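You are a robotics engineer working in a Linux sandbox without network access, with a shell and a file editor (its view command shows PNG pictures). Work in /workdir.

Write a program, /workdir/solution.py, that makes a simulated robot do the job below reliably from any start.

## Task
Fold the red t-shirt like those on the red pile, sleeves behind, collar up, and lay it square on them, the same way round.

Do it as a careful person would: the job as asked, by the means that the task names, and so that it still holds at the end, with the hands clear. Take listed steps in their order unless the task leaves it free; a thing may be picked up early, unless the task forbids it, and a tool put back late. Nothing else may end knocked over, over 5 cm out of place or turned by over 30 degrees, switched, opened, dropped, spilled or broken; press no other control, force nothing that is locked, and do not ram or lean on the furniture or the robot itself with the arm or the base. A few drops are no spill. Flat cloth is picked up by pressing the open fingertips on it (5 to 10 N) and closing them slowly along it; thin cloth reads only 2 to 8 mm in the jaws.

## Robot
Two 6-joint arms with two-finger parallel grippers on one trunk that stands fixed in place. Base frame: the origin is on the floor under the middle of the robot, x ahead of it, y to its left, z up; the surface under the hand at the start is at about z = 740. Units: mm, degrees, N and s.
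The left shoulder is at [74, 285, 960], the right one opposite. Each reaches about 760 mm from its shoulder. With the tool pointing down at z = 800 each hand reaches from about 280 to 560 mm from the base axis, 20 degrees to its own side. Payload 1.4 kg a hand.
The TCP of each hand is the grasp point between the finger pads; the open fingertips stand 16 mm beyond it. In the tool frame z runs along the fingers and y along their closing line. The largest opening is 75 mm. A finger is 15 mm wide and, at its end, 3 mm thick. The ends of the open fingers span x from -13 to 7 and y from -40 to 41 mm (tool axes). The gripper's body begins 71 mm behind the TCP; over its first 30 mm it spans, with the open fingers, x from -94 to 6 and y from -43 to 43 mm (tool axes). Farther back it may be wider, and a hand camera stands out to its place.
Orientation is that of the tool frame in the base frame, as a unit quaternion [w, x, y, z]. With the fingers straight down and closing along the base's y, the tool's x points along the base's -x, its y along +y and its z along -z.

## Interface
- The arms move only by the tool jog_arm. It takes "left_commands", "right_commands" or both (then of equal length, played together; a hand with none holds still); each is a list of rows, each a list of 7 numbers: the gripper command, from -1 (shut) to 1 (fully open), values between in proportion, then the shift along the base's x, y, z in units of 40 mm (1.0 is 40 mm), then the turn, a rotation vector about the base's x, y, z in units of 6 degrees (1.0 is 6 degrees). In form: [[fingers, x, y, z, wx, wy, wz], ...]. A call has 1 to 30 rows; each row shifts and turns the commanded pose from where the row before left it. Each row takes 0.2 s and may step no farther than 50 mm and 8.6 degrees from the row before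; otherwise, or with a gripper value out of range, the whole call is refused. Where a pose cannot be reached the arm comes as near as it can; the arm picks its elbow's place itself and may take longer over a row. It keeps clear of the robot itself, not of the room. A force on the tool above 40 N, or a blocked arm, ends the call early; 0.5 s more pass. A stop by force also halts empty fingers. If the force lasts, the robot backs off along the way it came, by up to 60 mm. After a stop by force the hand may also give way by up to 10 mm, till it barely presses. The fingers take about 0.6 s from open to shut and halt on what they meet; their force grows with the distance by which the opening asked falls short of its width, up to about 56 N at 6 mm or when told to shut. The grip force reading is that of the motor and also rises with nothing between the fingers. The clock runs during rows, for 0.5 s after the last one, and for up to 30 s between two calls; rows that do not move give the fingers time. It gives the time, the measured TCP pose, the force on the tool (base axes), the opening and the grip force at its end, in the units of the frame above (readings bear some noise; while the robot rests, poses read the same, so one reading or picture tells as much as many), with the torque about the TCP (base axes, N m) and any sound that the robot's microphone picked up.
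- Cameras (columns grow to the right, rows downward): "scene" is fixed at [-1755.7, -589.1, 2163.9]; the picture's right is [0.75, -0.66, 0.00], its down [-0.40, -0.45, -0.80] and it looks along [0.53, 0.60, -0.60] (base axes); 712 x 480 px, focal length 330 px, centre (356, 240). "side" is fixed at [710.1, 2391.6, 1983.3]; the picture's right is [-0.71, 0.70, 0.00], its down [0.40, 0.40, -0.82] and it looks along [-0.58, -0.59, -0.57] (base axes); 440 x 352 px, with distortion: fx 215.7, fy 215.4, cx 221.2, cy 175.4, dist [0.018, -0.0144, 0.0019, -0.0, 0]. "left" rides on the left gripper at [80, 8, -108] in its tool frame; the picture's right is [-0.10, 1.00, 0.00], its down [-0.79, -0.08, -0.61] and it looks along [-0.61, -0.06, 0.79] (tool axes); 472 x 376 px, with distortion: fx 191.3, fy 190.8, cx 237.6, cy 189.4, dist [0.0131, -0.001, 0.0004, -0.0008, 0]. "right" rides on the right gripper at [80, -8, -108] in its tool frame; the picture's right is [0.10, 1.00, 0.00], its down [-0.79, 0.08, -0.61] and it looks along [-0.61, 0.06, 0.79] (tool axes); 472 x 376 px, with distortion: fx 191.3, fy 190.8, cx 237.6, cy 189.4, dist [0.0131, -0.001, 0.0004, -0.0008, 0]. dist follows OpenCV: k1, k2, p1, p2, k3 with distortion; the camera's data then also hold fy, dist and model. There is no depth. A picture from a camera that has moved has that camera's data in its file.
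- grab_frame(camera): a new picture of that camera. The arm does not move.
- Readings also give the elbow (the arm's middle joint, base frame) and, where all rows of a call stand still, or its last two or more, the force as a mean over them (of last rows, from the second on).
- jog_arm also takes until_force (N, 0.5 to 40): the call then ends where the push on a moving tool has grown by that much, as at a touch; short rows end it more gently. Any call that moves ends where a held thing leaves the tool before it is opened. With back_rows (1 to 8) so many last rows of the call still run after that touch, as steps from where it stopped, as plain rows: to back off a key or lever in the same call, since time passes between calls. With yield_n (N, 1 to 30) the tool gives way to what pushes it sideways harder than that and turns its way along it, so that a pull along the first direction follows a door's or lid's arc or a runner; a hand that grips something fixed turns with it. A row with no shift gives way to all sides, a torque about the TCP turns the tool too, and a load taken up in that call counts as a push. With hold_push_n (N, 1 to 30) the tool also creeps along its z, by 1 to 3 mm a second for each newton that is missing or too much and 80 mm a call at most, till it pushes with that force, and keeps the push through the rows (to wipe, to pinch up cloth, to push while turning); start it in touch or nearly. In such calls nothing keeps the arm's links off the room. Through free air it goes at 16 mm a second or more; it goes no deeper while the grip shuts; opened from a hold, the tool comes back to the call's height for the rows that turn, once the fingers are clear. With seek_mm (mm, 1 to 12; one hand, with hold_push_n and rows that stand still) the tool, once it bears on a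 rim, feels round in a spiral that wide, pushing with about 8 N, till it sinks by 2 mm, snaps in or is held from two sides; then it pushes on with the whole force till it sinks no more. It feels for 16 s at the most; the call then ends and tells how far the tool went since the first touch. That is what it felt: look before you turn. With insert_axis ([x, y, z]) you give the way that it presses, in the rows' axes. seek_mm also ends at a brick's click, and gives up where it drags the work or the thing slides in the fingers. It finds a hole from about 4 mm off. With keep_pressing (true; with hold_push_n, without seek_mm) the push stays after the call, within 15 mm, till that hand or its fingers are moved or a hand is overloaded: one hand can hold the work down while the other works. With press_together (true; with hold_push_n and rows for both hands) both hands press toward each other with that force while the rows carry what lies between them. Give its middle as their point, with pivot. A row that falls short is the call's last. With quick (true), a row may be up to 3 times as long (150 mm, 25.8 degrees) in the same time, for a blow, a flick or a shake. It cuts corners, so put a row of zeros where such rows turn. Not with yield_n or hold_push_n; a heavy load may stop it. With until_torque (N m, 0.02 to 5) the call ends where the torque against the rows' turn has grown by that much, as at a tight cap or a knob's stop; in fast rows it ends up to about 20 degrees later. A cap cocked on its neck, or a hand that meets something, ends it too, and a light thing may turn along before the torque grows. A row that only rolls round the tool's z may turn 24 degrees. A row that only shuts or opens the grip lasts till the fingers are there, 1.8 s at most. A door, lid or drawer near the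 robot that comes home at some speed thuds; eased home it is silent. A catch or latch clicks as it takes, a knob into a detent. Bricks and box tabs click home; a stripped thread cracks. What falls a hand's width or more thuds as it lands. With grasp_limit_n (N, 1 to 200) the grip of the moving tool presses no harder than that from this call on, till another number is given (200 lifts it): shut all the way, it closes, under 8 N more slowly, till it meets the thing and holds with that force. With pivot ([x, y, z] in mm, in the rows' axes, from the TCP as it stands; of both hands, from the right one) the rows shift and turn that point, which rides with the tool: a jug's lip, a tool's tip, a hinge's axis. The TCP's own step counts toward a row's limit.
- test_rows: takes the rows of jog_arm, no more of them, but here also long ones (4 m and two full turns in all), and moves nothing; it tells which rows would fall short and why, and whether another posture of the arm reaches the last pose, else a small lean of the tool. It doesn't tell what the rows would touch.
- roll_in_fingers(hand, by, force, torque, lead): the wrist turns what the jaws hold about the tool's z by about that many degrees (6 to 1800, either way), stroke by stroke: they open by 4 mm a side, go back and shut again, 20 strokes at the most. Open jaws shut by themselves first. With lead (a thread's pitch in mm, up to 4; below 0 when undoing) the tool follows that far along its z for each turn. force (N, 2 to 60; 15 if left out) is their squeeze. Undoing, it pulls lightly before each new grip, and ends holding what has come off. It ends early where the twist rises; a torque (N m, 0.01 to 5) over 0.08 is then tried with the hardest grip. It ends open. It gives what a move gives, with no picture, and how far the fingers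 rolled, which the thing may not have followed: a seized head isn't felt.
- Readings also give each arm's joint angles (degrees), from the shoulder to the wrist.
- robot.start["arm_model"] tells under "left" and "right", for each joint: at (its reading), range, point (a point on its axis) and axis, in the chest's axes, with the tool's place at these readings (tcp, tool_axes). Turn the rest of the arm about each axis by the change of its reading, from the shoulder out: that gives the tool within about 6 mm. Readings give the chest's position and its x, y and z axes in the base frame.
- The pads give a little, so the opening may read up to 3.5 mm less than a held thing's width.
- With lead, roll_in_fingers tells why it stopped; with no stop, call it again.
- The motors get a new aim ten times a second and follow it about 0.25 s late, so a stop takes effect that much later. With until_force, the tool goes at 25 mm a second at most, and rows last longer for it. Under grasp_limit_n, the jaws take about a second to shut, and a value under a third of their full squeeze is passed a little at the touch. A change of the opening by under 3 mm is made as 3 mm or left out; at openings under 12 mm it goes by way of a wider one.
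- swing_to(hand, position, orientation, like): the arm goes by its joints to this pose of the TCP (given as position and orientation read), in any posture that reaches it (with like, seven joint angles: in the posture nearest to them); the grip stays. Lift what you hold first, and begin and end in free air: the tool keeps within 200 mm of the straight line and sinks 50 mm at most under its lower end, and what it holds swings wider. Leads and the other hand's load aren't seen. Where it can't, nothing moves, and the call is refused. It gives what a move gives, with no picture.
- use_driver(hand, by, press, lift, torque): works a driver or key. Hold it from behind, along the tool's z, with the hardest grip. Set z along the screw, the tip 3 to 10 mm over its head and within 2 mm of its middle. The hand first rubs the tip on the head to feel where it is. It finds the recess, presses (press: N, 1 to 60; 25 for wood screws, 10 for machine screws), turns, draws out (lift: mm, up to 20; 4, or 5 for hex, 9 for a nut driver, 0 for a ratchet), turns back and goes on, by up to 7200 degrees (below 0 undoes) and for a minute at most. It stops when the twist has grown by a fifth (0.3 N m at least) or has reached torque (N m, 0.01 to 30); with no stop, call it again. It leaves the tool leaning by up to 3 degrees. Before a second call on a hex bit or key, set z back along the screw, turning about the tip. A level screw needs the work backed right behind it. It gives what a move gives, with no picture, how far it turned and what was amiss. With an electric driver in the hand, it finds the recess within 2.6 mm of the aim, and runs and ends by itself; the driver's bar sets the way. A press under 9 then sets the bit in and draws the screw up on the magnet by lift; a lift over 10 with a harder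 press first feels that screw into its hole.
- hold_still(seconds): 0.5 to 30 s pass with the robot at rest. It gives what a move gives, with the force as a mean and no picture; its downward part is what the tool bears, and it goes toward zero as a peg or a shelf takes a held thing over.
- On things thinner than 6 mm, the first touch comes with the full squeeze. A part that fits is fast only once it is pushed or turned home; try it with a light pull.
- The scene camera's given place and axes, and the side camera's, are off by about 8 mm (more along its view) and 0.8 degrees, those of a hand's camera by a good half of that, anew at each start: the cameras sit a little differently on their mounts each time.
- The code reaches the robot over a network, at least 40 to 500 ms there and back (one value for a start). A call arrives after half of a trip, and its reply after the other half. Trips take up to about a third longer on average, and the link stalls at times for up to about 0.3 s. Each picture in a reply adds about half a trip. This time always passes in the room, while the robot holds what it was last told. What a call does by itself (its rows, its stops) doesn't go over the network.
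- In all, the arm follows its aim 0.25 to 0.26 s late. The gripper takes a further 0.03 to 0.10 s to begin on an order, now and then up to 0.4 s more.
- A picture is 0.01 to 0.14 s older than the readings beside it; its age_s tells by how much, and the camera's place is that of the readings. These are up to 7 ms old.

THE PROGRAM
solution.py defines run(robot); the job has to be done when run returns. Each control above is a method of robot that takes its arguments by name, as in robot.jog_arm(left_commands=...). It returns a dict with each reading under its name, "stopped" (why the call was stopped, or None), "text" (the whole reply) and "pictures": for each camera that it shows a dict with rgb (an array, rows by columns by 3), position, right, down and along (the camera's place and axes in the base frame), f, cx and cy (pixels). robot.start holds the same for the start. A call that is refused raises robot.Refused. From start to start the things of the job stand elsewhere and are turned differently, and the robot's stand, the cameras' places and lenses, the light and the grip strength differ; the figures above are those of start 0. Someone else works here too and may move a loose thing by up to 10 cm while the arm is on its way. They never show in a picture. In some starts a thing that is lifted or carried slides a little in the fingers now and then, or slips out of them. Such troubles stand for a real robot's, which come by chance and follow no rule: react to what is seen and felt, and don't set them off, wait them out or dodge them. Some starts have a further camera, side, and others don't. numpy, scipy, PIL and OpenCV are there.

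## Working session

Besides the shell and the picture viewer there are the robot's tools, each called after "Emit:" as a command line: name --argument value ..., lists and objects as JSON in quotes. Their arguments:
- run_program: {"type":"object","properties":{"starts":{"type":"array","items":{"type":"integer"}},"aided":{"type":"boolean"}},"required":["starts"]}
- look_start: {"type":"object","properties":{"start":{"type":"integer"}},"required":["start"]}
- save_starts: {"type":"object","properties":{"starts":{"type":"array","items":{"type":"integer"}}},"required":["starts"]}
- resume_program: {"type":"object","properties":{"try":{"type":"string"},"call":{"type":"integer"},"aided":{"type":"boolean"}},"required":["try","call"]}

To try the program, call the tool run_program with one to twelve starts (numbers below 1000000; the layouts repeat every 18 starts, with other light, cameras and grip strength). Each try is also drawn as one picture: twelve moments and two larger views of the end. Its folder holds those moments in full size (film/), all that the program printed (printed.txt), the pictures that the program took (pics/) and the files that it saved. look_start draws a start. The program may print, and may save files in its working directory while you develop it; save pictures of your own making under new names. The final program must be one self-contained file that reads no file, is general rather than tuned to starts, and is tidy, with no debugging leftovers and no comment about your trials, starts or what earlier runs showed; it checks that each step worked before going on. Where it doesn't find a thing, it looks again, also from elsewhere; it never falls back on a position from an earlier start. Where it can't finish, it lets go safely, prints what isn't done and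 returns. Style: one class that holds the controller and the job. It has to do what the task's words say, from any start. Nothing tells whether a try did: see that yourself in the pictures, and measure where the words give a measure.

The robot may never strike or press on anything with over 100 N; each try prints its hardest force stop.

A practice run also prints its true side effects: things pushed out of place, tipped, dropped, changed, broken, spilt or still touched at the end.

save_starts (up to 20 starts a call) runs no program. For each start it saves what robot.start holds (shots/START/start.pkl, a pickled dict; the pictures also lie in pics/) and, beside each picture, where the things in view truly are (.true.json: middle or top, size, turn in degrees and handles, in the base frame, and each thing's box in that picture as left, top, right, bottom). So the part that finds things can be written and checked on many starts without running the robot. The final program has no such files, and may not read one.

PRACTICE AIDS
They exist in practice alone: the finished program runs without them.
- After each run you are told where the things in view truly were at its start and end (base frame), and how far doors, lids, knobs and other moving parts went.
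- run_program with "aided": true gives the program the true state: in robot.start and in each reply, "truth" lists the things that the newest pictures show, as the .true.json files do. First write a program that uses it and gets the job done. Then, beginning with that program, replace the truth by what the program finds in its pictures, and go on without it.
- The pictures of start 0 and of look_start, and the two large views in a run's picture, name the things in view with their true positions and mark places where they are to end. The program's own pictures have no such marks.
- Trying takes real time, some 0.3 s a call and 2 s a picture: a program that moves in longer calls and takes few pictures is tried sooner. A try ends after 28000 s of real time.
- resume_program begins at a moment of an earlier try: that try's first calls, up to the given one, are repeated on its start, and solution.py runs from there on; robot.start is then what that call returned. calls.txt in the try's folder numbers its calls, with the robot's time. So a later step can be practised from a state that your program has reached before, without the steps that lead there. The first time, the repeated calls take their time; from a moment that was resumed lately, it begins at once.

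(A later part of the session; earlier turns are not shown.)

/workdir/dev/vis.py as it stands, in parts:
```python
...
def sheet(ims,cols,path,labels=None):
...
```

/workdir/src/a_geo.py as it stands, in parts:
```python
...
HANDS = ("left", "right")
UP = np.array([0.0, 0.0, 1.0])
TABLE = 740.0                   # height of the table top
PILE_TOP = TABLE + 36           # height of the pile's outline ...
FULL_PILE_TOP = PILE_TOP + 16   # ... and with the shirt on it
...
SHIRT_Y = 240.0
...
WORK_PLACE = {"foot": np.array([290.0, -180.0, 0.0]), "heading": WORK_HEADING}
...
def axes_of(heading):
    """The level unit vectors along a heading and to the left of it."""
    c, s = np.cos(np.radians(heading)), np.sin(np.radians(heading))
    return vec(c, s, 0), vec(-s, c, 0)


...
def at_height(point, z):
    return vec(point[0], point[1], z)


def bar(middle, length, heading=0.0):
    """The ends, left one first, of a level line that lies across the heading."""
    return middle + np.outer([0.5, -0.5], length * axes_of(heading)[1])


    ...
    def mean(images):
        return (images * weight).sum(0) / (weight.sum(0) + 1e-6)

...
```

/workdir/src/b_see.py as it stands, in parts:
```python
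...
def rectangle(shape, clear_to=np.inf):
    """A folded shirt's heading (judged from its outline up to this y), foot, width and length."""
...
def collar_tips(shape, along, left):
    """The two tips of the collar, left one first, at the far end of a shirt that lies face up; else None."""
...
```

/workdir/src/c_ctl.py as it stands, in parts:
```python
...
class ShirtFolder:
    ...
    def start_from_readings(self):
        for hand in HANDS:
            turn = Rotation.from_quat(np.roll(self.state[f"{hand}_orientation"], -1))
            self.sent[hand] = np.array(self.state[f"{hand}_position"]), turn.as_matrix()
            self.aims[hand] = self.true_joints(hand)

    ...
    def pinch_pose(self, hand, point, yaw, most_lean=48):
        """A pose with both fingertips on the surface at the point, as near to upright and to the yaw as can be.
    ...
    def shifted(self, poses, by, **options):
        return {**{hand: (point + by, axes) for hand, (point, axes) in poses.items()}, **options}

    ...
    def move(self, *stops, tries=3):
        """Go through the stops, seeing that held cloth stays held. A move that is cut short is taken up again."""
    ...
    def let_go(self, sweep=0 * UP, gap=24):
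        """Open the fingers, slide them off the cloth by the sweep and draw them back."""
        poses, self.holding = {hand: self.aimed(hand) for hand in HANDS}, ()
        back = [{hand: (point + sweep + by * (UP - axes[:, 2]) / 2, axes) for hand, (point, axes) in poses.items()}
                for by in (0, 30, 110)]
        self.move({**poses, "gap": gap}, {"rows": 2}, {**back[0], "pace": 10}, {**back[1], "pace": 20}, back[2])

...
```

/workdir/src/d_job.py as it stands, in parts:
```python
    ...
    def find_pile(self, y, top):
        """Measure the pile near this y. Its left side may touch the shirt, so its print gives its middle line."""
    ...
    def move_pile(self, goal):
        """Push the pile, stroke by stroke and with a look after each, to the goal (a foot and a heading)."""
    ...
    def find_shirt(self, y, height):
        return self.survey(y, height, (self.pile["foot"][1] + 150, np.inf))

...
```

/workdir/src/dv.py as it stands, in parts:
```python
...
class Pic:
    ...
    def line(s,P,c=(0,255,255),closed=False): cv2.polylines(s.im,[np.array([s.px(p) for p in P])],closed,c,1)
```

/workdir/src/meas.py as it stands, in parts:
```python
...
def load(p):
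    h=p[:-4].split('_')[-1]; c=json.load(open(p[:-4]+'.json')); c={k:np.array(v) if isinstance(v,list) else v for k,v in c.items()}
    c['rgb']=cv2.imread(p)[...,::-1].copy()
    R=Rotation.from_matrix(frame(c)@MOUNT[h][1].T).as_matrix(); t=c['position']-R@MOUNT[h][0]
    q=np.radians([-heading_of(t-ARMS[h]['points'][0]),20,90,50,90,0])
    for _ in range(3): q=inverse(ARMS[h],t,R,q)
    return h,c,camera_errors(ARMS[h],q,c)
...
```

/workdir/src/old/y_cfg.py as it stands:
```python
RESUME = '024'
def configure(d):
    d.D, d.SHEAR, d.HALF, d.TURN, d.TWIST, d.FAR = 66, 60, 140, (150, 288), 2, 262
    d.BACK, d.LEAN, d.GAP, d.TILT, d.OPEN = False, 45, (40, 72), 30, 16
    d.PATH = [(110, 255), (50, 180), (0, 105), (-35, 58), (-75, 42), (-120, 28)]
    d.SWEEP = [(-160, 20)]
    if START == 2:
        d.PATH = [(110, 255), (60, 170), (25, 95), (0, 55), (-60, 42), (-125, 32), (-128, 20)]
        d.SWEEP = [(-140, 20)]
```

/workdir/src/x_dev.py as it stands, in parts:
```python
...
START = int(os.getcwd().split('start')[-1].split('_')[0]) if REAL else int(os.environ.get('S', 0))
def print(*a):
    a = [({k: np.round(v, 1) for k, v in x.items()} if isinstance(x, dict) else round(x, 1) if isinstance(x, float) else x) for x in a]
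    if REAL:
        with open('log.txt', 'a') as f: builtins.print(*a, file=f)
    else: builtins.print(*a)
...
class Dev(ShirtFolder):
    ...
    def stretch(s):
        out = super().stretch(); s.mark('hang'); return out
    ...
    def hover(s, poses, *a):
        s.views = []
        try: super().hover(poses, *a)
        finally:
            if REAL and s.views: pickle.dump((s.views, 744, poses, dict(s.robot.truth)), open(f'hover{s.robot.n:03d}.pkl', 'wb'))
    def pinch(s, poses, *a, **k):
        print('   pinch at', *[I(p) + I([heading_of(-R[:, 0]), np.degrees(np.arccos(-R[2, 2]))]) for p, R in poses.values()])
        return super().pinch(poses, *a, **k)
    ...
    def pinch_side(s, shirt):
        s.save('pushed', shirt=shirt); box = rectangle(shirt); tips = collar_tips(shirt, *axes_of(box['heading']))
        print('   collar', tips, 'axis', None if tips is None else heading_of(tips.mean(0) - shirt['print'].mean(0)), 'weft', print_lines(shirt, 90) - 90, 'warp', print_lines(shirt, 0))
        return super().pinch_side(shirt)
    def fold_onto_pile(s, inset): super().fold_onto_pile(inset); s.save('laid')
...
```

```bash
cd /workdir; cat src/y_cfg.py; cat src/x_dev.py; cat mk; cat src/meas.py; ls runs | tail -30
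```

```text
RESUME = None
TEST = None
def configure(d): pass
VAR = {0: ([0]*8, [0]*8), 1: ([15, 30, 30, 15, 0, 0, 0, 0], [0]*8), 2: ([10, 25, 35, 35, 35, 20, 4, 0], [0]*8), 3: ([0]*8, [10, 25, 30, 25, 15, 10, 0, 0])}
def cyc(self, inset):
        heading, foot = self.pile["heading"], at_height(self.pile["foot"], PILE_TOP + 6)
        along, left = axes_of(heading)
        yaws = (heading + 5, heading)
        held = np.array([self.fingertips(hand)[0] for hand in HANDS])
        span, pull = np.linalg.norm(held[1] - held[0]), 0
        def line(aside, height, twist, roll=0, ahead=0, tilt=0):
            middle = foot + (inset + 2 + span / 2 + 0.06 * height + ahead) * along + aside * left + height * UP
            inward = unit(roll * left - (1 - roll) * UP)
            return bar(middle, span + pull, heading - twist + 90) + np.outer([0, 5], inward) + np.outer([tilt, 0], UP) + np.outer([tilt ** 2 / 2 / span, 0], along)
        def low(aside, height, twist, roll=0, ahead=0, tilt=0):
            near, far = line(aside, height, twist, roll, ahead, tilt)
            axes = rotation(np.radians(55 * roll) * along) @ tool_axes(heading, 20 - 8 * roll)
            return {"left": self.pose("left", near, yaws[0], 45), "right": (far, axes), "pace": 25 if height > 80 else 15}
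        def P(q): q = np.array(q) - foot; return I([q @ along, q @ left, q[2]])
        def tr(tag):
            if not REAL: return
            self.robot.grab_frame(camera='scene')
            print('   T', tag, 'hands', *[P(self.fingertips(h)[0]) for h in HANDS], 'neck', P(self.T['neck']), 'hemL', P(self.T['own_corners'][0]), 'hemR', P(self.T['own_corners'][1]), 'slvR', P(self.T['own_corners'][2]), 'slvL', P(self.T['own_corners'][3]), 'mid', P(self.T['centre']), self.T['top_z'], rel(self.robot.truth).split('neck')[0])
        self.move(self.both(held + [0, 20, 150], (heading + 5, heading + 25), (0, 35)),
                  self.both(line(310, 400, 10), (heading + 5, heading + 15)), self.both(line(170, 555, 16), yaws))
        span, pull = self.stretch(), 12
        print('   inset', inset, 'span', span)
        high = [self.both(line(*place), yaws, (lean, 0), pace=25) for place, lean in zip(LOWERING, (0, 0, 0, 45))]
        order = (0, 3, 1, 2) if START % 2 else (0, 3, 2, 1)
        for k in order:
            right = [low(*place, np.clip((145 - place[0]) / 200, 0, 1), a, t) for place, a, t in zip(RIGHTWARD, *VAR[k])]
            self.move(high[0], {"rows": 2}, *high[1:], *[low(*place) for place in LEFTWARD], {"rows": 3})
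            self.move(*right)
            tr(f'{k} down')
            if k == 0:
                self.move(low(-108, 95, 0, 1), {"rows": 2}); tr('0 up'); self.move(right[-1], {"rows": 2}); tr('0 again')
            if k != order[-1]: self.move(low(-100, 100, 0, 0.8), low(0, 250, 3, 0), high[3], high[2], high[1])
        self.let_go(-14 * left, 16); self.save('laid')
Dev.fold_onto_pile = cyc
Dev.return_pile = lambda s: None
def smooth(self, shirt):
    heading = rectangle(shirt)["heading"]
    along, left = axes_of(heading)
    poses = {"right": self.pinch_pose("right", at_height(shirt["print"].mean(0), TABLE) + 140 * along - 185 * left, heading)}
    self.move({"left": self.view_pose("left", 280, 330, 950)})
    self.hover(poses, 26, (shirt, TABLE + 10))
    self.pinch(poses)
    self.move(self.shifted(poses, 10 * UP, pace=15), self.shifted(poses, 10 * UP - 40 * left + 8 * along, pace=10), {"rows": 2})
    self.let_go()
RES = {76: '040', 56: '037'}
old_run = run
def run(robot):
    if START not in RES: return old_run(robot)
    st = pickle.load(open(f'/workdir/runs/{RES[START]}_start{START}/state_T1.pkl', 'rb'))
    if 'arm_model' not in robot.start: robot.start['arm_model'] = pickle.load(open(f'/workdir/shots/{START % 18}/start.pkl', 'rb'))['arm_model']
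    d = Dev(robot)
    try:
        d.errors, d.arms, d.robot.n = st['errors'], st['arms'], st['n']; d.start_from_readings(); d.home, d.pile = st['home'], st['pile']
        for k in range(3):
            sh = d.find_shirt(SHIRT_Y, TABLE + 10); t = collar_tips(sh, *axes_of(rectangle(sh)['heading']))
            print('   tips', t, None if t is None else np.linalg.norm(t[0] - t[1]))
            if k < 2: smooth(d, sh)
    except Exception: print(traceback.format_exc())


import os, pickle, time, builtins, traceback
np.set_printoptions(precision=1, suppress=True, linewidth=200, legacy='1.25')
REAL = os.getcwd().startswith('/workdir/runs')
START = int(os.getcwd().split('start')[-1].split('_')[0]) if REAL else int(os.environ.get('S', 0))
def print(*a):
    a = [({k: np.round(v, 1) for k, v in x.items()} if isinstance(x, dict) else round(x, 1) if isinstance(x, float) else x) for x in a]
    if REAL:
        with open('log.txt', 'a') as f: builtins.print(*a, file=f)
    else: builtins.print(*a)
def I(v): return str([int(round(x)) for x in v]).replace(',', '')
class Spy:
    def __init__(s, r): s.r = r; s.n = 0; s.start = r.start; s.truth = {}
    def __getattr__(s, name):
        if name == 'Refused': return s.r.Refused
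        def call(**kw):
            s.n += 1; out = getattr(s.r, name)(**kw)
            for t in out.get('truth', []): s.truth[(t['name'][0], t['centre'][2] > 760 and 'size' in t and 'neck' not in t)] = t
            return out
        return call


def print_lines(shape, heading):
    """The heading, near the given one, at which the print's straight lines stand out most sharply."""
    def sharpness(angle):
        across = shape["print"] @ axes_of(angle)[1][:2]
        counts = ndimage.gaussian_filter1d(np.bincount((across - across.min()).astype(int) + 5).astype(float), 2)
        return (counts ** 2).sum()

    return max(heading + np.arange(-25, 25.1, 0.5), key=sharpness)

def rel(T):
    p=T.get(('f',True)); t=T.get(('r',False))
    if not p or not t: return ''
    al,le=axes_of(p['yaw']+90); f=lambda q:I([(np.array(q)-p['centre'])@al,(np.array(q)-p['centre'])@le])
    cs=sorted(t['corners'],key=lambda c:np.arctan2((np.array(c)-p['centre'])@le,(np.array(c)-p['centre'])@al))
    return 'REL '+' '.join(n+f(c) for n,c in zip(('NR','FR','FL','NL'),cs))+' neck '+f(t['neck'])+' own '+' '.join(f(c) for c in t['own_corners'])
class Dev(ShirtFolder):
    def __init__(s, robot):
        super().__init__(Spy(robot)); s.t0 = time.time(); s.views = []
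    @property
    def T(s): return s.robot.truth.get(('r', False))
    def jog(s, rows):
        super().jog(rows); L = s.state
        extra = [l[:90] for l in L['text'].split('\n') if l and not l.startswith(('time', 'left_', 'right_', 'chest')) and 'joints allow' not in l]
        if REAL and (s.holding or extra or L['stopped'] or min(s.gaps.values()) == 0 or s.fingertips('right')[0][2] < 775):
            print(f"#{s.robot.n} {time.time() - s.t0:.0f}s t{L['time']}", *[f"{h[0]}{I(s.fingertips(h)[0])} e{I(s.lag(h))} w{L[h + '_gripper_width']}" for h in rows[0]], *extra)
    def mark(s, tag):
        print('==', tag, s.robot.n)
        if REAL and s.T:
            s.robot.grab_frame(camera='scene')
            if tag == 'reverse':
                s.views = []; s.picture('left'); pickle.dump((s.views, 786, None, dict(s.robot.truth)), open(f'mark{s.robot.n:03d}.pkl', 'wb'))
            print('   truth', I(s.T['neck']), *[I(c) for c in s.T['own_corners']])
            if tag.startswith('down'): print('   LAY', tag, rel(s.robot.truth), 'top', s.T['top_z'])
    def stretch(s):
        out = super().stretch(); s.mark('hang'); return out
    def put_down(s):
        print('!! MISHAP', traceback.format_exc()); super().put_down()
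    def survey(s, y, height, *a):
        s.views = []; out = super().survey(y, height, *a)
        if not REAL: return out
        pickle.dump((s.views, height, out, dict(s.robot.truth)), open(f'view{s.robot.n:03d}.pkl', 'wb'))
        print(f'   view{s.robot.n:03d}', stage_of(out), rectangle(out), *[(I(t['neck']) + ' '.join(I(c) for c in t['own_corners']) + f" open {t['lies_open']} top {t['top_z']}") if 'neck' in t else (I(t['centre']), t['yaw'] + 90) for t in s.robot.truth.values()])
        if height > 780: print('  ', rel(s.robot.truth))
        return out
    def picture(s, hand):
        c = super().picture(hand); s.views.append(c); return c
    def calibrate(s):
        c = super().calibrate(); pickle.dump((c, 744, None, dict(s.robot.truth)), open('view000.pkl', 'wb'))
        print('   cal', *[np.r_[np.degrees(e[:6]), e[21:]] for e in s.errors.values()]); return c
    def hover(s, poses, *a):
        s.views = []
        try: super().hover(poses, *a)
        finally:
            if REAL and s.views: pickle.dump((s.views, 744, poses, dict(s.robot.truth)), open(f'hover{s.robot.n:03d}.pkl', 'wb'))
    def pinch(s, poses, *a, **k):
        print('   pinch at', *[I(p) + I([heading_of(-R[:, 0]), np.degrees(np.arccos(-R[2, 2]))]) for p, R in poses.values()])
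        return super().pinch(poses, *a, **k)
    def push(s, travel, turn, clearance):
        print('   push', middle_of(s.pile), travel, turn, clearance); return super().push(travel, turn, clearance)
    def pushing_poses(s, *a):
        out = super().pushing_poses(*a)
        if out: R = out[0][1][1]; print('   tool z', R[:, 2] * 100, 'gap', out[1], 'from', out[0][0][0], 'reach', ''.join(str(int(s.reaches('right', *p))) for p in out[0]))
        return out
    def spread_out(s, *a): super().spread_out(*a); s.save('spread')
    def fold_hem(s, *a): super().fold_hem(*a); s.save('T1')
    def pinch_side(s, shirt):
        s.save('pushed', shirt=shirt); box = rectangle(shirt); tips = collar_tips(shirt, *axes_of(box['heading']))
        print('   collar', tips, 'axis', None if tips is None else heading_of(tips.mean(0) - shirt['print'].mean(0)), 'weft', print_lines(shirt, 90) - 90, 'warp', print_lines(shirt, 0))
        return super().pinch_side(shirt)
    def fold_onto_pile(s, inset): super().fold_onto_pile(inset); s.save('laid')
    def save(s, tag, **kw):
        print('== saved', tag, s.robot.n)
        if REAL: pickle.dump(dict(kw, errors=s.errors, arms=s.arms, n=s.robot.n, home=s.home, pile=s.pile), open(f'state_{tag}.pkl', 'wb'))
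RUN = int(os.getcwd().split('runs/')[-1][:3]) if REAL else int(os.environ.get('R', 0))
def run(robot):
    st = pickle.load(open(f'/workdir/runs/{RESUME}_start{START}/state_pushed.pkl', 'rb')) if RESUME and REAL else None
    if st and 'arm_model' not in robot.start:
        robot.start['arm_model'] = pickle.load(open(f'/workdir/shots/{START % 18}/start.pkl', 'rb'))['arm_model']
    d = Dev(robot); configure(d)
    try:
        if st:
            d.errors, d.arms, d.robot.n = st['errors'], st['arms'], st['n']; d.start_from_readings(); d.gaps = {h: 8 for h in HANDS}
            d.robot.grab_frame(camera='scene'); d.home, d.pile = st['home'], st['pile']
            d.fold_onto_pile(d.pinch_side(st['shirt'])); d.find_pile(d.pile['foot'][1], PILE_TOP + 16)
        elif TEST: TEST(d)
        else: d.work()
    except Exception: print(traceback.format_exc())
cd /workdir/src; cat a_geo.py b_see.py c_ctl.py d_job.py x_dev.py y_cfg.py > ../solution.py; date
# recalibrates from a final-build try's pictures and gives its surveys
from dv import *
from multiprocessing import Pool
ST=pickle.load(open('/workdir/shots/0/start.pkl','rb')); ARMS={h:read_arm(ST,h) for h in HANDS}
def frame(c): return np.array([c['right'],c['down'],c['along']],float).T
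MOUNT={}
for h in HANDS:
    c=ST['pictures'][h]; R=Rotation.from_quat(np.roll(ST[h+'_orientation'],-1)).as_matrix()
    MOUNT[h]=R.T@(np.array(c['position'])-ST[h+'_position']),R.T@frame(c)
def load(p):
    h=p[:-4].split('_')[-1]; c=json.load(open(p[:-4]+'.json')); c={k:np.array(v) if isinstance(v,list) else v for k,v in c.items()}
    c['rgb']=cv2.imread(p)[...,::-1].copy()
    R=Rotation.from_matrix(frame(c)@MOUNT[h][1].T).as_matrix(); t=c['position']-R@MOUNT[h][0]
    q=np.radians([-heading_of(t-ARMS[h]['points'][0]),20,90,50,90,0])
    for _ in range(3): q=inverse(ARMS[h],t,R,q)
    return h,c,camera_errors(ARMS[h],q,c)
def cams_of(r):
    f='/tmp/meas/'+os.path.basename(r)+'.pkl'
    if os.path.exists(f): return pickle.load(open(f,'rb'))
    D=[load(p) for p in sorted(glob.glob(r+'/pics/*_[lr]*t.png')) if '/000_' not in p]; N=12
    design=np.zeros((N,6,48+6*N))
    for n,(h,c,E) in enumerate(D[:N]):
        o=24*HANDS.index(h); design[n,:,o:o+24]=E; design[n,:,48+6*n:54+6*n]=np.eye(6)
    spread=np.r_[np.tile(np.r_[np.radians([1.2,.7,.7,1.5,1.2,2,.01,.05,.1,.5,.5,.5,.01,.1,.1,.4,.4,.4,.3,.3,.3]),[2.5]*3],2),np.tile(np.r_[np.radians([.15]*3),[1]*3],N)]
    th=fit_errors([x[1] for x in D[:N]],design,spread)
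    out=[(h,corrected(c,E@th[24*HANDS.index(h):][:24])) for h,c,E in D],th[:48]
    pickle.dump(out,open(f,'wb')); return out
def surveys(r):
    """list of (hand, three cameras), hovers left out"""
    C=cams_of(r)[0][12:]; S=[]; i=0
    while i+2<len(C):
        if C[i][0]==C[i+1][0]==C[i+2][0] and all(c['position'][2]>1080 for _,c in C[i:i+3]): S.append((C[i][0],[c for _,c in C[i:i+3]])); i+=3
        else: i+=1
    return S
def stages(r):
    S=surveys(r); last=max(i for i,s in enumerate(S) if s[0]=='left')
    return dict(spread=S[0][1],T1=S[1][1],home=S[2][1],pile=S[last-1][1],halved=S[last][1],laid=S[last+1][1],end=S[-1][1])
def pile_of(cams,top=PILE_TOP,y=-180):
    sh=min(red_shapes(cams,top,(-np.inf,y+200)),key=lambda s:abs(middle_y(s)-y))
    p={**rectangle(sh,y+90),'shape':sh}
    if top==PILE_TOP and shows_print(sh):
        le=axes_of(p['heading'])[1]; p['foot']+=(at_height(sh['print'].mean(0),0)-p['foot'])@le*le
    return p
def profile(o,pl):
    ax=np.array(axes_of(pl['heading']))[:,:2].T; u,v=((o['outline']-pl['foot'][:2])@ax).T
    L=[v[(abs(u-a)<8)&(v>0)].max() if ((abs(u-a)<8)&(v>0)).any() else 0 for a in (25,80,140,200,260,300)]
    R=[v[(abs(u-a)<8)&(v<0)].min() if ((abs(u-a)<8)&(v<0)).any() else 0 for a in (25,80,140,200,260,300)]
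    F=[u[abs(v-a)<12].max() for a in (115,70,0,-70,-115)]
    pr=(o['print']-pl['foot'][:2])@ax
    return np.r_[L,R,F,pr.mean(0),max(L)-min(R)]
fmt=lambda r:' '.join(f'{x:4.0f}'+(' |' if i in(5,11,16) else '') for i,x in enumerate(r))
def one(r):
    s=stages(r); pl=pile_of(s['pile']); o=min(red_shapes(s['laid'],800),key=lambda s:abs(middle_y(s)+200))
    al,le=axes_of(pl['heading']); y=pl['foot'][1]-15
    pic=Pic(s['laid'],797,(220,700),(y-210,y+210),1.0); pic.line(pl['shape']['outline'][pl['shape']['outline'][:,1]<y+170][::5],(255,255,255),True)
    ims=[Pic(s['spread'],744,(150,940),(-160,540),700/420).im,Pic(s['halved'],748,(200,720),(-60,560),620/420).im,pic.im]
    return np.vstack(ims),f"{os.path.basename(r)} {fmt(profile(o,pl))}\n{'pile':>12} {fmt(profile(pl['shape'],pl))} {pl['foot'][:2]} {pl['heading']:.1f}"
if __name__=='__main__':
    runs=[r for a in sys.argv[1:] for r in sorted(glob.glob(f'/workdir/runs/{a}*'))]
    out=Pool(4).map(one,runs); print('\n'.join(t for _,t in out))
    w=min(i.shape[1] for i,_ in out); sheet([i for i,_ in out],min(4,len(runs)),'/workdir/v/a.png',[r[14:] for r in runs])
034_start50
035_start51
035_start54
035_start63
035_start65
036_start55
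036_start59
036_start60
036_start71
037_start56
037_start57
037_start58
037_start61
038_start108
038_start109
038_start113
038_start117
039_start108
039_start113
039_start117
039_start95
040_start75
040_start76
040_start77
040_start81
041_start76
042_start49
042_start75
042_start77
042_start95
```

```bash
cd /workdir; sed -i 's/self.hover(poses, 26, (shirt, TABLE + 10))/self.hover(poses, 50, (shirt, TABLE + 10))/' src/y_cfg.py; sh mk; cat runs/041_start76/log.txt | tail -30; cat src/dv.py
```

```text
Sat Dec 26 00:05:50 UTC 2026
   view063 halved {'heading': -5.7, 'foot': array([279.3, 259.8,   0. ]), 'width': 485.4, 'length': 368.3} [643 239 748][609 432 742] [532 38 742] [517 43 752] [541 522 732] open 0.48 top 774.0 ('[417 -497 769]', -9.0) ('[421 -495 749]', -12.0)
   tips [[631.1 292.7]
 [639.9 164.2]] 128.8
   pinch at [516 26 742][-6 18]
#68 20s t142.5 r[516 27 747] e[-1 1 17] w24.3
#69 32s t145.3 r[519 29 746] e[3 3 19] w0.0
#70 45s t147.5 r[521 32 747] e[4 6 16] w25.5
#71 60s t150.2 r[522 32 746] e[5 6 25] w0.0
#72 73s t152.3 r[523 34 746] e[6 8 16] w25.6
#73 93s t155.5 r[525 34 745] e[8 8 30] w0.0
Traceback (most recent call last):
  File "solution.py", line 1179, in run
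    if k < 2: smooth(d, sh)
              ~~~~~~^^^^^^^
  File "solution.py", line 1164, in smooth
    self.pinch(poses)
    ~~~~~~~~~~^^^^^^^
  File "solution.py", line 1087, in pinch
    return super().pinch(poses, *a, **k)
           ~~~~~~~~~~~~~^^^^^^^^^^^^^^^^
  File "solution.py", line 711, in pinch
    raise RuntimeError("the fingers did not get hold of the cloth")
RuntimeError: the fingers did not get hold of the cloth

import pickle,time,sys,glob,json,os
for f in ('a_geo.py','b_see.py'): exec(open('/workdir/src/'+f).read())
np.set_printoptions(precision=1,suppress=True,linewidth=160)
sys.path.append('/workdir/dev')
from vis import sheet
class Pic:
    def __init__(s,cams,z,X=(150,800),Y=(-400,560),res=1.5):
        s.X,s.Y,s.res=X,Y,res
        P=np.dstack(np.broadcast_arrays(np.arange(X[1],X[0],-res)[:,None],np.arange(Y[1],Y[0],-res)[None],float(z)))
        acc=0;W=0
        for c in cams:
            o=sample(c,np.dstack([c['rgb'].astype('f4'),np.ones(c['rgb'].shape[:2],'f4')]),P); r=P-c['position']
            dark=(o[...,:3].max(2)<130)&(o[...,0]<o[...,1]*1.4+4); dark=cv2.dilate(dark.astype('u1'),np.ones((5,5)))
            w=((-r[...,2]*1e5/np.linalg.norm(r,axis=2)**3)**6*(o[...,3]>.99)*np.where(dark,1e-6,1))[...,None]; acc=acc+w*o[...,:3]; W=W+w
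        s.im=np.clip(acc/(W+1e-30),0,255).astype('u1')
        for x in range(100,1000,100):
            for y in range(-900,900,100): s.dot((x,y),(0,0,255),1 if y else 2)
        for x in range(100,1000,100): s.text((x,Y[1]),x)
        for y in range(-900,900,100): s.text((X[0]+3,y+15),y)
    def px(s,p): return (int(round((s.Y[1]-p[1])/s.res)),int(round((s.X[1]-p[0])/s.res)))
    def dot(s,p,c=(0,255,0),r=3): cv2.circle(s.im,s.px(p),r,c,-1)
    def text(s,p,t,c=(0,0,255)): cv2.putText(s.im,str(t),s.px(p),0,.35,c)
    def line(s,P,c=(0,255,255),closed=False): cv2.polylines(s.im,[np.array([s.px(p) for p in P])],closed,c,1)
```

Emit:
resume_program --try "040_start76" --call 56 --aided true

```text
start 76: the program ran to its end; ended at 199 s after 37 calls; force stops 0; side effects: none; picture: runs/043_start76/film.png
truly, at the start (base frame, mm): red t-shirt middle [418.0, -73.0, 756.0], its own corners (two of the hem, then the upper outer ends) [[475.0, 313.0, 743.0], [561.0, -46.0, 742.0], [541.0, -174.0, 741.0], [461.0, -233.0, 741.0]], the middle of its top edge [246.0, -242.0, 746.0], 33% lying open; folded red t-shirt middle [417.0, -497.0, 769.0], turned -99.0 degrees; folded red t-shirt middle [421.0, -495.0, 749.0], turned -102.0 degrees
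truly, at the end (base frame, mm): red t-shirt middle [457.0, 184.0, 748.0], its own corners (two of the hem, then the upper outer ends) [[627.0, 364.0, 742.0], [522.0, -19.0, 742.0], [509.0, -26.0, 760.0], [565.0, 463.0, 757.0]], the middle of its top edge [633.0, 150.0, 742.0], 48% lying open; folded red t-shirt middle [417.0, -497.0, 769.0], turned -99.0 degrees; folded red t-shirt middle [421.0, -495.0, 749.0], turned -102.0 degrees
```

```bash
cd /workdir; cat runs/043_start76/log.txt; cat > src/t15.py <<'E'
from dv import *
r=sys.argv[1]; ims=[];names=[]
for f in sorted(glob.glob(f'/workdir/runs/{r}*/view*.pkl')):
    v,h,o,T=pickle.load(open(f,'rb'))
    p=Pic(v,748,(200,720),(-100,560),1.1); ims.append(p.im); names.append(f[14:])
sheet(ims,min(3,len(ims)),'/workdir/v/a.png',names)
E
cd src; python3 t15.py 043
```

```text
   view063 halved {'heading': -5.8, 'foot': array([279.4, 260. ,   0. ]), 'width': 484.6, 'length': 368.3} [643 239 748][609 432 742] [532 38 742] [517 43 752] [541 522 732] open 0.48 top 774.0 ('[417 -497 769]', -9.0) ('[421 -495 749]', -12.0)
   tips [[631.4 291.8]
 [639.9 164.3]] 127.8
   pinch at [515 25 742][-6 18]
#68 31s t142.4 r[515 28 747] e[-1 2 17] w50.3
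#69 66s t146.4 r[519 31 745] e[4 6 19] w2.6
#70 87s t149.2 r[515 -10 754] e[-5 6 2] w2.6
   view078 halved {'heading': -7.1, 'foot': array([278.7, 255.4,   0. ]), 'width': 499.7, 'length': 357.9} [633 204 742][613 417 742] [527 25 742] [513 10 749] [547 512 751] open 0.49 top 774.0 ('[417 -497 769]', -9.0) ('[421 -495 749]', -12.0)
   tips [[629.8 274.3]
 [623.7 129.8]] 144.6
   pinch at [510 11 742][-7 15]
#83 126s t170.0 r[510 13 745] e[1 3 16] w49.6
#84 190s t179.2 r[515 18 746] e[4 7 19] w7.4
#85 211s t181.9 r[507 -25 752] e[-5 5 1] w7.2
   view093 halved {'heading': -8.7, 'foot': array([281.7, 220. ,   0. ]), 'width': 499.5, 'length': 353.7} [633 150 742][627 364 742] [522 -19 742] [509 -26 760] [565 463 757] open 0.48 top 778.0 ('[417 -497 769]', -9.0) ('[421 -495 749]', -12.0)
   tips [[633.9 221.4]
 [617.9  78.2]] 144.1
```

View /workdir/v/a.png

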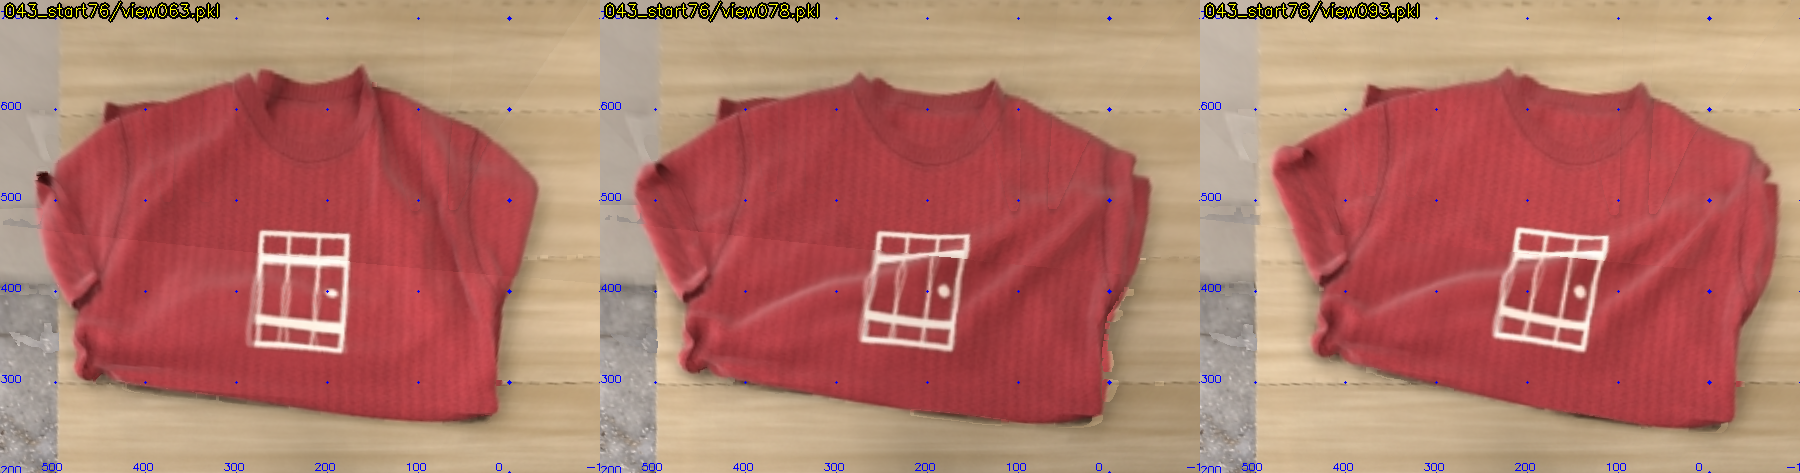

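```bash
cd /workdir; cp src/y_cfg.py src/y_var.py; cat > src/y_cfg.py <<'E'
RESUME = None
TEST = None
def configure(d): pass
def smooth(self, shirt):
    heading = rectangle(shirt)["heading"]
    points = bar(at_height(shirt["print"].mean(0), TABLE) + 140 * axes_of(heading)[0], 380, heading)
    poses = {hand: self.pinch_pose(hand, point, heading) for hand, point in zip(HANDS, points)}
    self.hover(poses, 50, (shirt, TABLE + 10))
    self.pinch(poses)
    self.move(self.shifted(poses, 10 * UP, pace=15))
    print('   stretched to', self.stretch())
    self.let_go()
RES = {76: '040', 56: '037'}
old_run = run
def tips_of(sh):
    t = collar_tips(sh, *axes_of(rectangle(sh)['heading'])); print('   tips', t, None if t is None else np.linalg.norm(t[0] - t[1]))
def run(robot):
    if START not in RES: return old_run(robot)
    st = pickle.load(open(f'/workdir/runs/{RES[START]}_start{START}/state_T1.pkl', 'rb'))
    if 'arm_model' not in robot.start: robot.start['arm_model'] = pickle.load(open(f'/workdir/shots/{START % 18}/start.pkl', 'rb'))['arm_model']
    d = Dev(robot)
    try:
        d.errors, d.arms, d.robot.n = st['errors'], st['arms'], st['n']; d.start_from_readings(); d.home, d.pile = st['home'], st['pile']
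        sh = d.find_shirt(SHIRT_Y, TABLE + 10); tips_of(sh)
        smooth(d, sh)
        d.find_pile(d.pile["foot"][1], PILE_TOP); d.move_pile(WORK_PLACE)
        sh = d.find_shirt(SHIRT_Y, TABLE + 10); tips_of(sh)
        d.fold_onto_pile(d.pinch_side(sh)); d.find_pile(d.pile['foot'][1], FULL_PILE_TOP)
    except Exception: print(traceback.format_exc())
E
sh mk
```

```text
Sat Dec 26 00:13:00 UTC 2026
```

Emit:
resume_program --try "040_start76" --call 56 --aided true

```text
start 76: the program ran to its end; ended at 311 s after 84 calls; force stops 0; side effects: shirt pile was pushed out of place; picture: runs/044_start76/film.png
truly, at the start (base frame, mm): red t-shirt middle [418.0, -73.0, 756.0], its own corners (two of the hem, then the upper outer ends) [[475.0, 313.0, 743.0], [561.0, -46.0, 742.0], [541.0, -174.0, 741.0], [461.0, -233.0, 741.0]], the middle of its top edge [246.0, -242.0, 746.0], 33% lying open; folded red t-shirt middle [417.0, -497.0, 769.0], turned -99.0 degrees; folded red t-shirt middle [421.0, -495.0, 749.0], turned -102.0 degrees
truly, at the end (base frame, mm): red t-shirt middle [451.0, -192.0, 795.0], its own corners (two of the hem, then the upper outer ends) [[521.0, -224.0, 799.0], [557.0, -246.0, 786.0], [520.0, -163.0, 801.0], [517.0, -234.0, 795.0]], the middle of its top edge [626.0, -206.0, 781.0], 27% lying open; folded red t-shirt middle [480.0, -200.0, 769.0], turned -95.0 degrees; folded red t-shirt middle [483.0, -207.0, 749.0], turned -96.0 degrees
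```

Emit:
resume_program --try "037_start56" --call 58 --aided true

```text
start 56: the program ran to its end; ended at 301 s after 96 calls; force stops 0; side effects: shirt pile was pushed out of place; picture: runs/045_start56/film.png
truly, at the start (base frame, mm): red t-shirt middle [413.0, -25.0, 756.0], its own corners (two of the hem, then the upper outer ends) [[507.0, 354.0, 743.0], [558.0, -12.0, 742.0], [526.0, -137.0, 741.0], [441.0, -188.0, 741.0]], the middle of its top edge [225.0, -177.0, 746.0], 33% lying open; folded red t-shirt middle [370.0, -538.0, 769.0], turned -91.0 degrees; folded red t-shirt middle [375.0, -537.0, 749.0], turned -94.0 degrees
truly, at the end (base frame, mm): red t-shirt middle [463.0, -196.0, 793.0], its own corners (two of the hem, then the upper outer ends) [[633.0, -99.0, 781.0], [531.0, -190.0, 794.0], [540.0, -176.0, 788.0], [504.0, -236.0, 780.0]], the middle of its top edge [622.0, -199.0, 781.0], 28% lying open; folded red t-shirt middle [478.0, -203.0, 769.0], turned -95.0 degrees; folded red t-shirt middle [479.0, -208.0, 749.0], turned -95.0 degrees
```

```bash
cd /workdir; grep -v '^#' runs/044_start76/log.txt; grep -v '^#' runs/045_start56/log.txt; sed -n 1,22p runs/044_start76/log.txt | grep '^#'; cat > src/t15.py <<'E'
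from dv import *
ims=[];names=[]
for r in sys.argv[1:]:
  for d in sorted(glob.glob(f'/workdir/runs/{r}*')):
    F=sorted(glob.glob(d+'/view*.pkl'))
    H=[f for f in F if pickle.load(open(f,'rb'))[1]==750]
    for f in H+[F[-1]]:
        v,h,o,T=pickle.load(open(f,'rb'))
        p=Pic(v,748,(200,720),(-100,560),1.1) if h<780 else Pic(v,797,(200,720),(-530,130),1.1)
        if h>780:
            pl=pickle.load(open(d+'/state_laid.pkl','rb'))['pile']; p.line(pl['shape']['outline'][::5],(255,255,255),True)
        ims.append(p.im); names.append(f[14:])
sheet(ims,min(3,len(ims)),'/workdir/v/a.png',names)
E
cd src; python3 t15.py 044 045
```

```text
   view063 halved {'heading': -5.1, 'foot': array([279.6, 259. ,   0. ]), 'width': 487.1, 'length': 367.3} [643 239 748][609 432 742] [532 38 742] [517 43 752] [541 522 732] open 0.48 top 774.0 ('[417 -497 769]', -9.0) ('[421 -495 749]', -12.0)
   tips [[631.9 291.9]
 [639.9 164.6]] 127.6
   pinch at [550 403 740][-5 3] [517 22 742][-5 18]
== hang 72
   truth [624 232 742] [607 425 745] [532 46 742] [510 25 749] [545 522 734]
   stretched to 403.6
   view081 heap {'heading': -10.3, 'foot': array([ 230.9, -467.3,    0. ]), 'width': 272.0, 'length': 349.5} [628 228 742][610 433 742] [532 46 742] [513 29 749] [543 524 728] open 0.47 top 776.0 ('[417 -497 769]', -9.0) ('[421 -495 749]', -12.0)
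   push [ 411.3 -502.8    0. ] [ 32.2 153.2   0. ] 2.5 190
   tool z [  1.5   8.6 -99.6] gap 64.0 from [ 373.9 -696.2  741.1] reach 0111111
   view095 heap {'heading': -6.4, 'foot': array([ 256.3, -334.3,    0. ]), 'width': 266.5, 'length': 346.3} [628 228 742][610 433 742] [532 46 742] [513 29 749] [543 524 728] open 0.47 top 776.0 ('[448 -352 769]', -7.0) ('[450 -360 749]', -8.0)
   push [ 439.2 -355.1    0. ] [ 38.7 158.5   0. ] 1.7 190
   tool z [  1.    8.7 -99.6] gap 64.0 from [ 399.9 -548.8  741.1] reach 1111111
   view109 heap {'heading': -4.5, 'foot': array([ 285.2, -187. ,    0. ]), 'width': 267.2, 'length': 344.7} [628 228 742][610 433 742] [532 46 742] [513 29 749] [543 524 728] open 0.47 top 776.0 ('[480 -200 769]', -5.0) ('[483 -207 749]', -6.0)
   view116 halved {'heading': -4.5, 'foot': array([279.5, 263.6,   0. ]), 'width': 496.6, 'length': 347.9} [628 228 742][610 433 742] [532 46 742] [513 29 749] [543 524 728] open 0.47 top 776.0 ('[480 -200 769]', -5.0) ('[483 -207 749]', -6.0)
   tips [[627.3 303.4]
 [619.9 154.2]] 149.3
== saved pushed 116
   collar [[627.3 303.4]
 [619.9 154.2]] axis -1.1 weft -3.0 warp -1.5
   pinch at [546 101 744][-1 39]
   pinch at [278 95 740][4 0]
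== hang 128
   truth [653 -99 1222] [551 -114 1005] [600 -59 1258] [532 -54 1149] [562 -5 868]
== saved laid 133
   view140 heap {'heading': -5.6, 'foot': array([ 286.7, -181.6,    0. ]), 'width': 274.8, 'length': 353.5} [626 -206 781][521 -224 799] [557 -246 786] [520 -163 801] [517 -234 795] open 0.27 top 827.0 ('[480 -200 769]', -5.0) ('[483 -207 749]', -6.0)
   REL NR[-188 -124] FR[132 -125] FL[152 128] NL[-173 127] neck [146 7] own [43 -20] [81 -39] [37 40] [40 -31]
   view065 halved {'heading': -4.9, 'foot': array([281.4, 242.4,   0. ]), 'width': 515.8, 'length': 358.9} [633 221 753][627 409 742] [488 -2 741] [512 -33 741] [546 428 744] open 0.49 top 781.0 ('[370 -538 769]', -1.0) ('[375 -537 749]', -4.0)
   tips [[643.8 280.4]
 [621.3 155.8]] 126.6
   pinch at [554 432 741][-5 6] [522 52 743][-5 24]
== hang 72
   truth [645 236 743] [626 416 742] [500 10 741] [528 -13 744] [541 427 759]
   stretched to 376.9
   view081 heap {'heading': -2.1, 'foot': array([ 182.6, -529. ,    0. ]), 'width': 270.3, 'length': 351.9} [649 235 742][628 410 742] [498 6 741] [525 -19 742] [545 432 755] open 0.48 top 774.0 ('[370 -538 769]', -1.0) ('[375 -537 749]', -4.0)
   push [ 366.1 -538.3    0. ] [ 45.4 113.8   0. ] -1.1 190
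   tool z [  0.3   8.7 -99.6] gap 64.0 from [ 308.1 -733.5  741.1] reach 0111111
   view095 heap {'heading': -1.7, 'foot': array([ 212. , -428.3,    0. ]), 'width': 267.7, 'length': 350.0} [649 235 742][628 410 742] [498 6 741] [525 -19 742] [545 432 755] open 0.48 top 774.0 ('[403 -436 769]', -2.0) ('[405 -440 749]', -3.0)
   push [ 396.2 -434.3    0. ] [ 48.9 118.8   0. ] -1.5 190
   tool z [  0.3   8.7 -99.6] gap 64.0 from [ 336.  -629.4  741.1] reach 1111111
   view109 heap {'heading': -2.8, 'foot': array([ 247.5, -312.2,    0. ]), 'width': 265.9, 'length': 348.1} [649 235 742][628 410 742] [498 6 741] [525 -19 742] [545 432 755] open 0.48 top 774.0 ('[439 -325 769]', -3.0) ('[440 -329 749]', -4.0)
   push [ 431.4 -321.7    0. ] [ 52.6 125.1   0. ] -2.0 190
   tool z [  0.5   8.7 -99.6] gap 64.0 from [ 369.2 -515.7  741.1] reach 1111111
   view123 heap {'heading': -3.3, 'foot': array([ 290.8, -163. ,    0. ]), 'width': 313.1, 'length': 341.6} [649 235 742][628 410 742] [498 6 741] [525 -19 742] [545 432 755] open 0.48 top 774.0 ('[478 -203 769]', -5.0) ('[479 -208 749]', -5.0)
   view130 halved {'heading': -2.7, 'foot': array([284. , 239.3,   0. ]), 'width': 510.1, 'length': 366.1} [649 235 742][628 410 742] [498 6 741] [525 -19 742] [545 432 755] open 0.48 top 774.0 ('[478 -203 769]', -5.0) ('[479 -208 749]', -5.0)
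   tips [[653.  310. ]
 [647.  167.8]] 142.4
== saved pushed 130
   collar [[653.  310. ]
 [647.  167.8]] axis -3.2 weft 0.0 warp -3.5
   pinch at [549 115 745][-3 45]
   pinch at [290 117 740][2 0]
== hang 142
   truth [682 -88 1225] [651 -93 1038] [577 -61 1182] [562 -82 1161] [554 -22 878]
== saved laid 147
   view154 heap {'heading': -5.8, 'foot': array([ 287.5, -171.9,    0. ]), 'width': 286.6, 'length': 349.5} [622 -199 781][633 -99 781] [531 -190 794] [540 -176 788] [504 -236 780] open 0.28 top 825.0 ('[478 -203 769]', -5.0) ('[479 -208 749]', -5.0)
   REL NR[-183 -127] FR[138 -119] FL[149 148] NL[-177 136] neck [143 17] own [145 117] [52 18] [59 32] [29 -31]
#67 30s t141.1 l[554 404 743] e[4 2 16] w50.0 r[515 25 747] e[-3 3 17] w50.3
#68 142s t154.9 l[553 404 742] e[4 2 17] w6.7 r[521 29 746] e[4 6 19] w6.3
#69 153s t156.2 l[549 403 753] e[0 1 3] w6.6 r[516 25 754] e[-2 3 1] w6.2
#70 161s t157.3 l[550 406 754] e[0 -1 3] w6.6 r[514 21 754] e[-3 5 2] w6.2
#71 168s t158.4 l[548 411 751] e[-3 -3 0] w6.6 r[513 16 755] e[-4 6 3] w6.2
#72 175s t159.7 l[551 414 759] e[0 -5 8] w6.6 r[512 12 755] e[-4 9 3] w6.2
#82 230s t185.5 r[372 -698 749] e[-2 0 7] w63.7
#83 231s t186.8 r[378 -670 744] e[-1 -3 9] w63.7
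#84 232s t188.4 r[383 -640 743] e[-4 -12 7] w63.7
#85 234s t189.7 r[393 -613 743] e[-2 -19 7] w63.7
#86 236s t191.3 r[403 -564 742] e[-3 -16 6] w63.7
#87 239s t193.1 r[419 -500 741] e[-2 -12 5] w63.7
```

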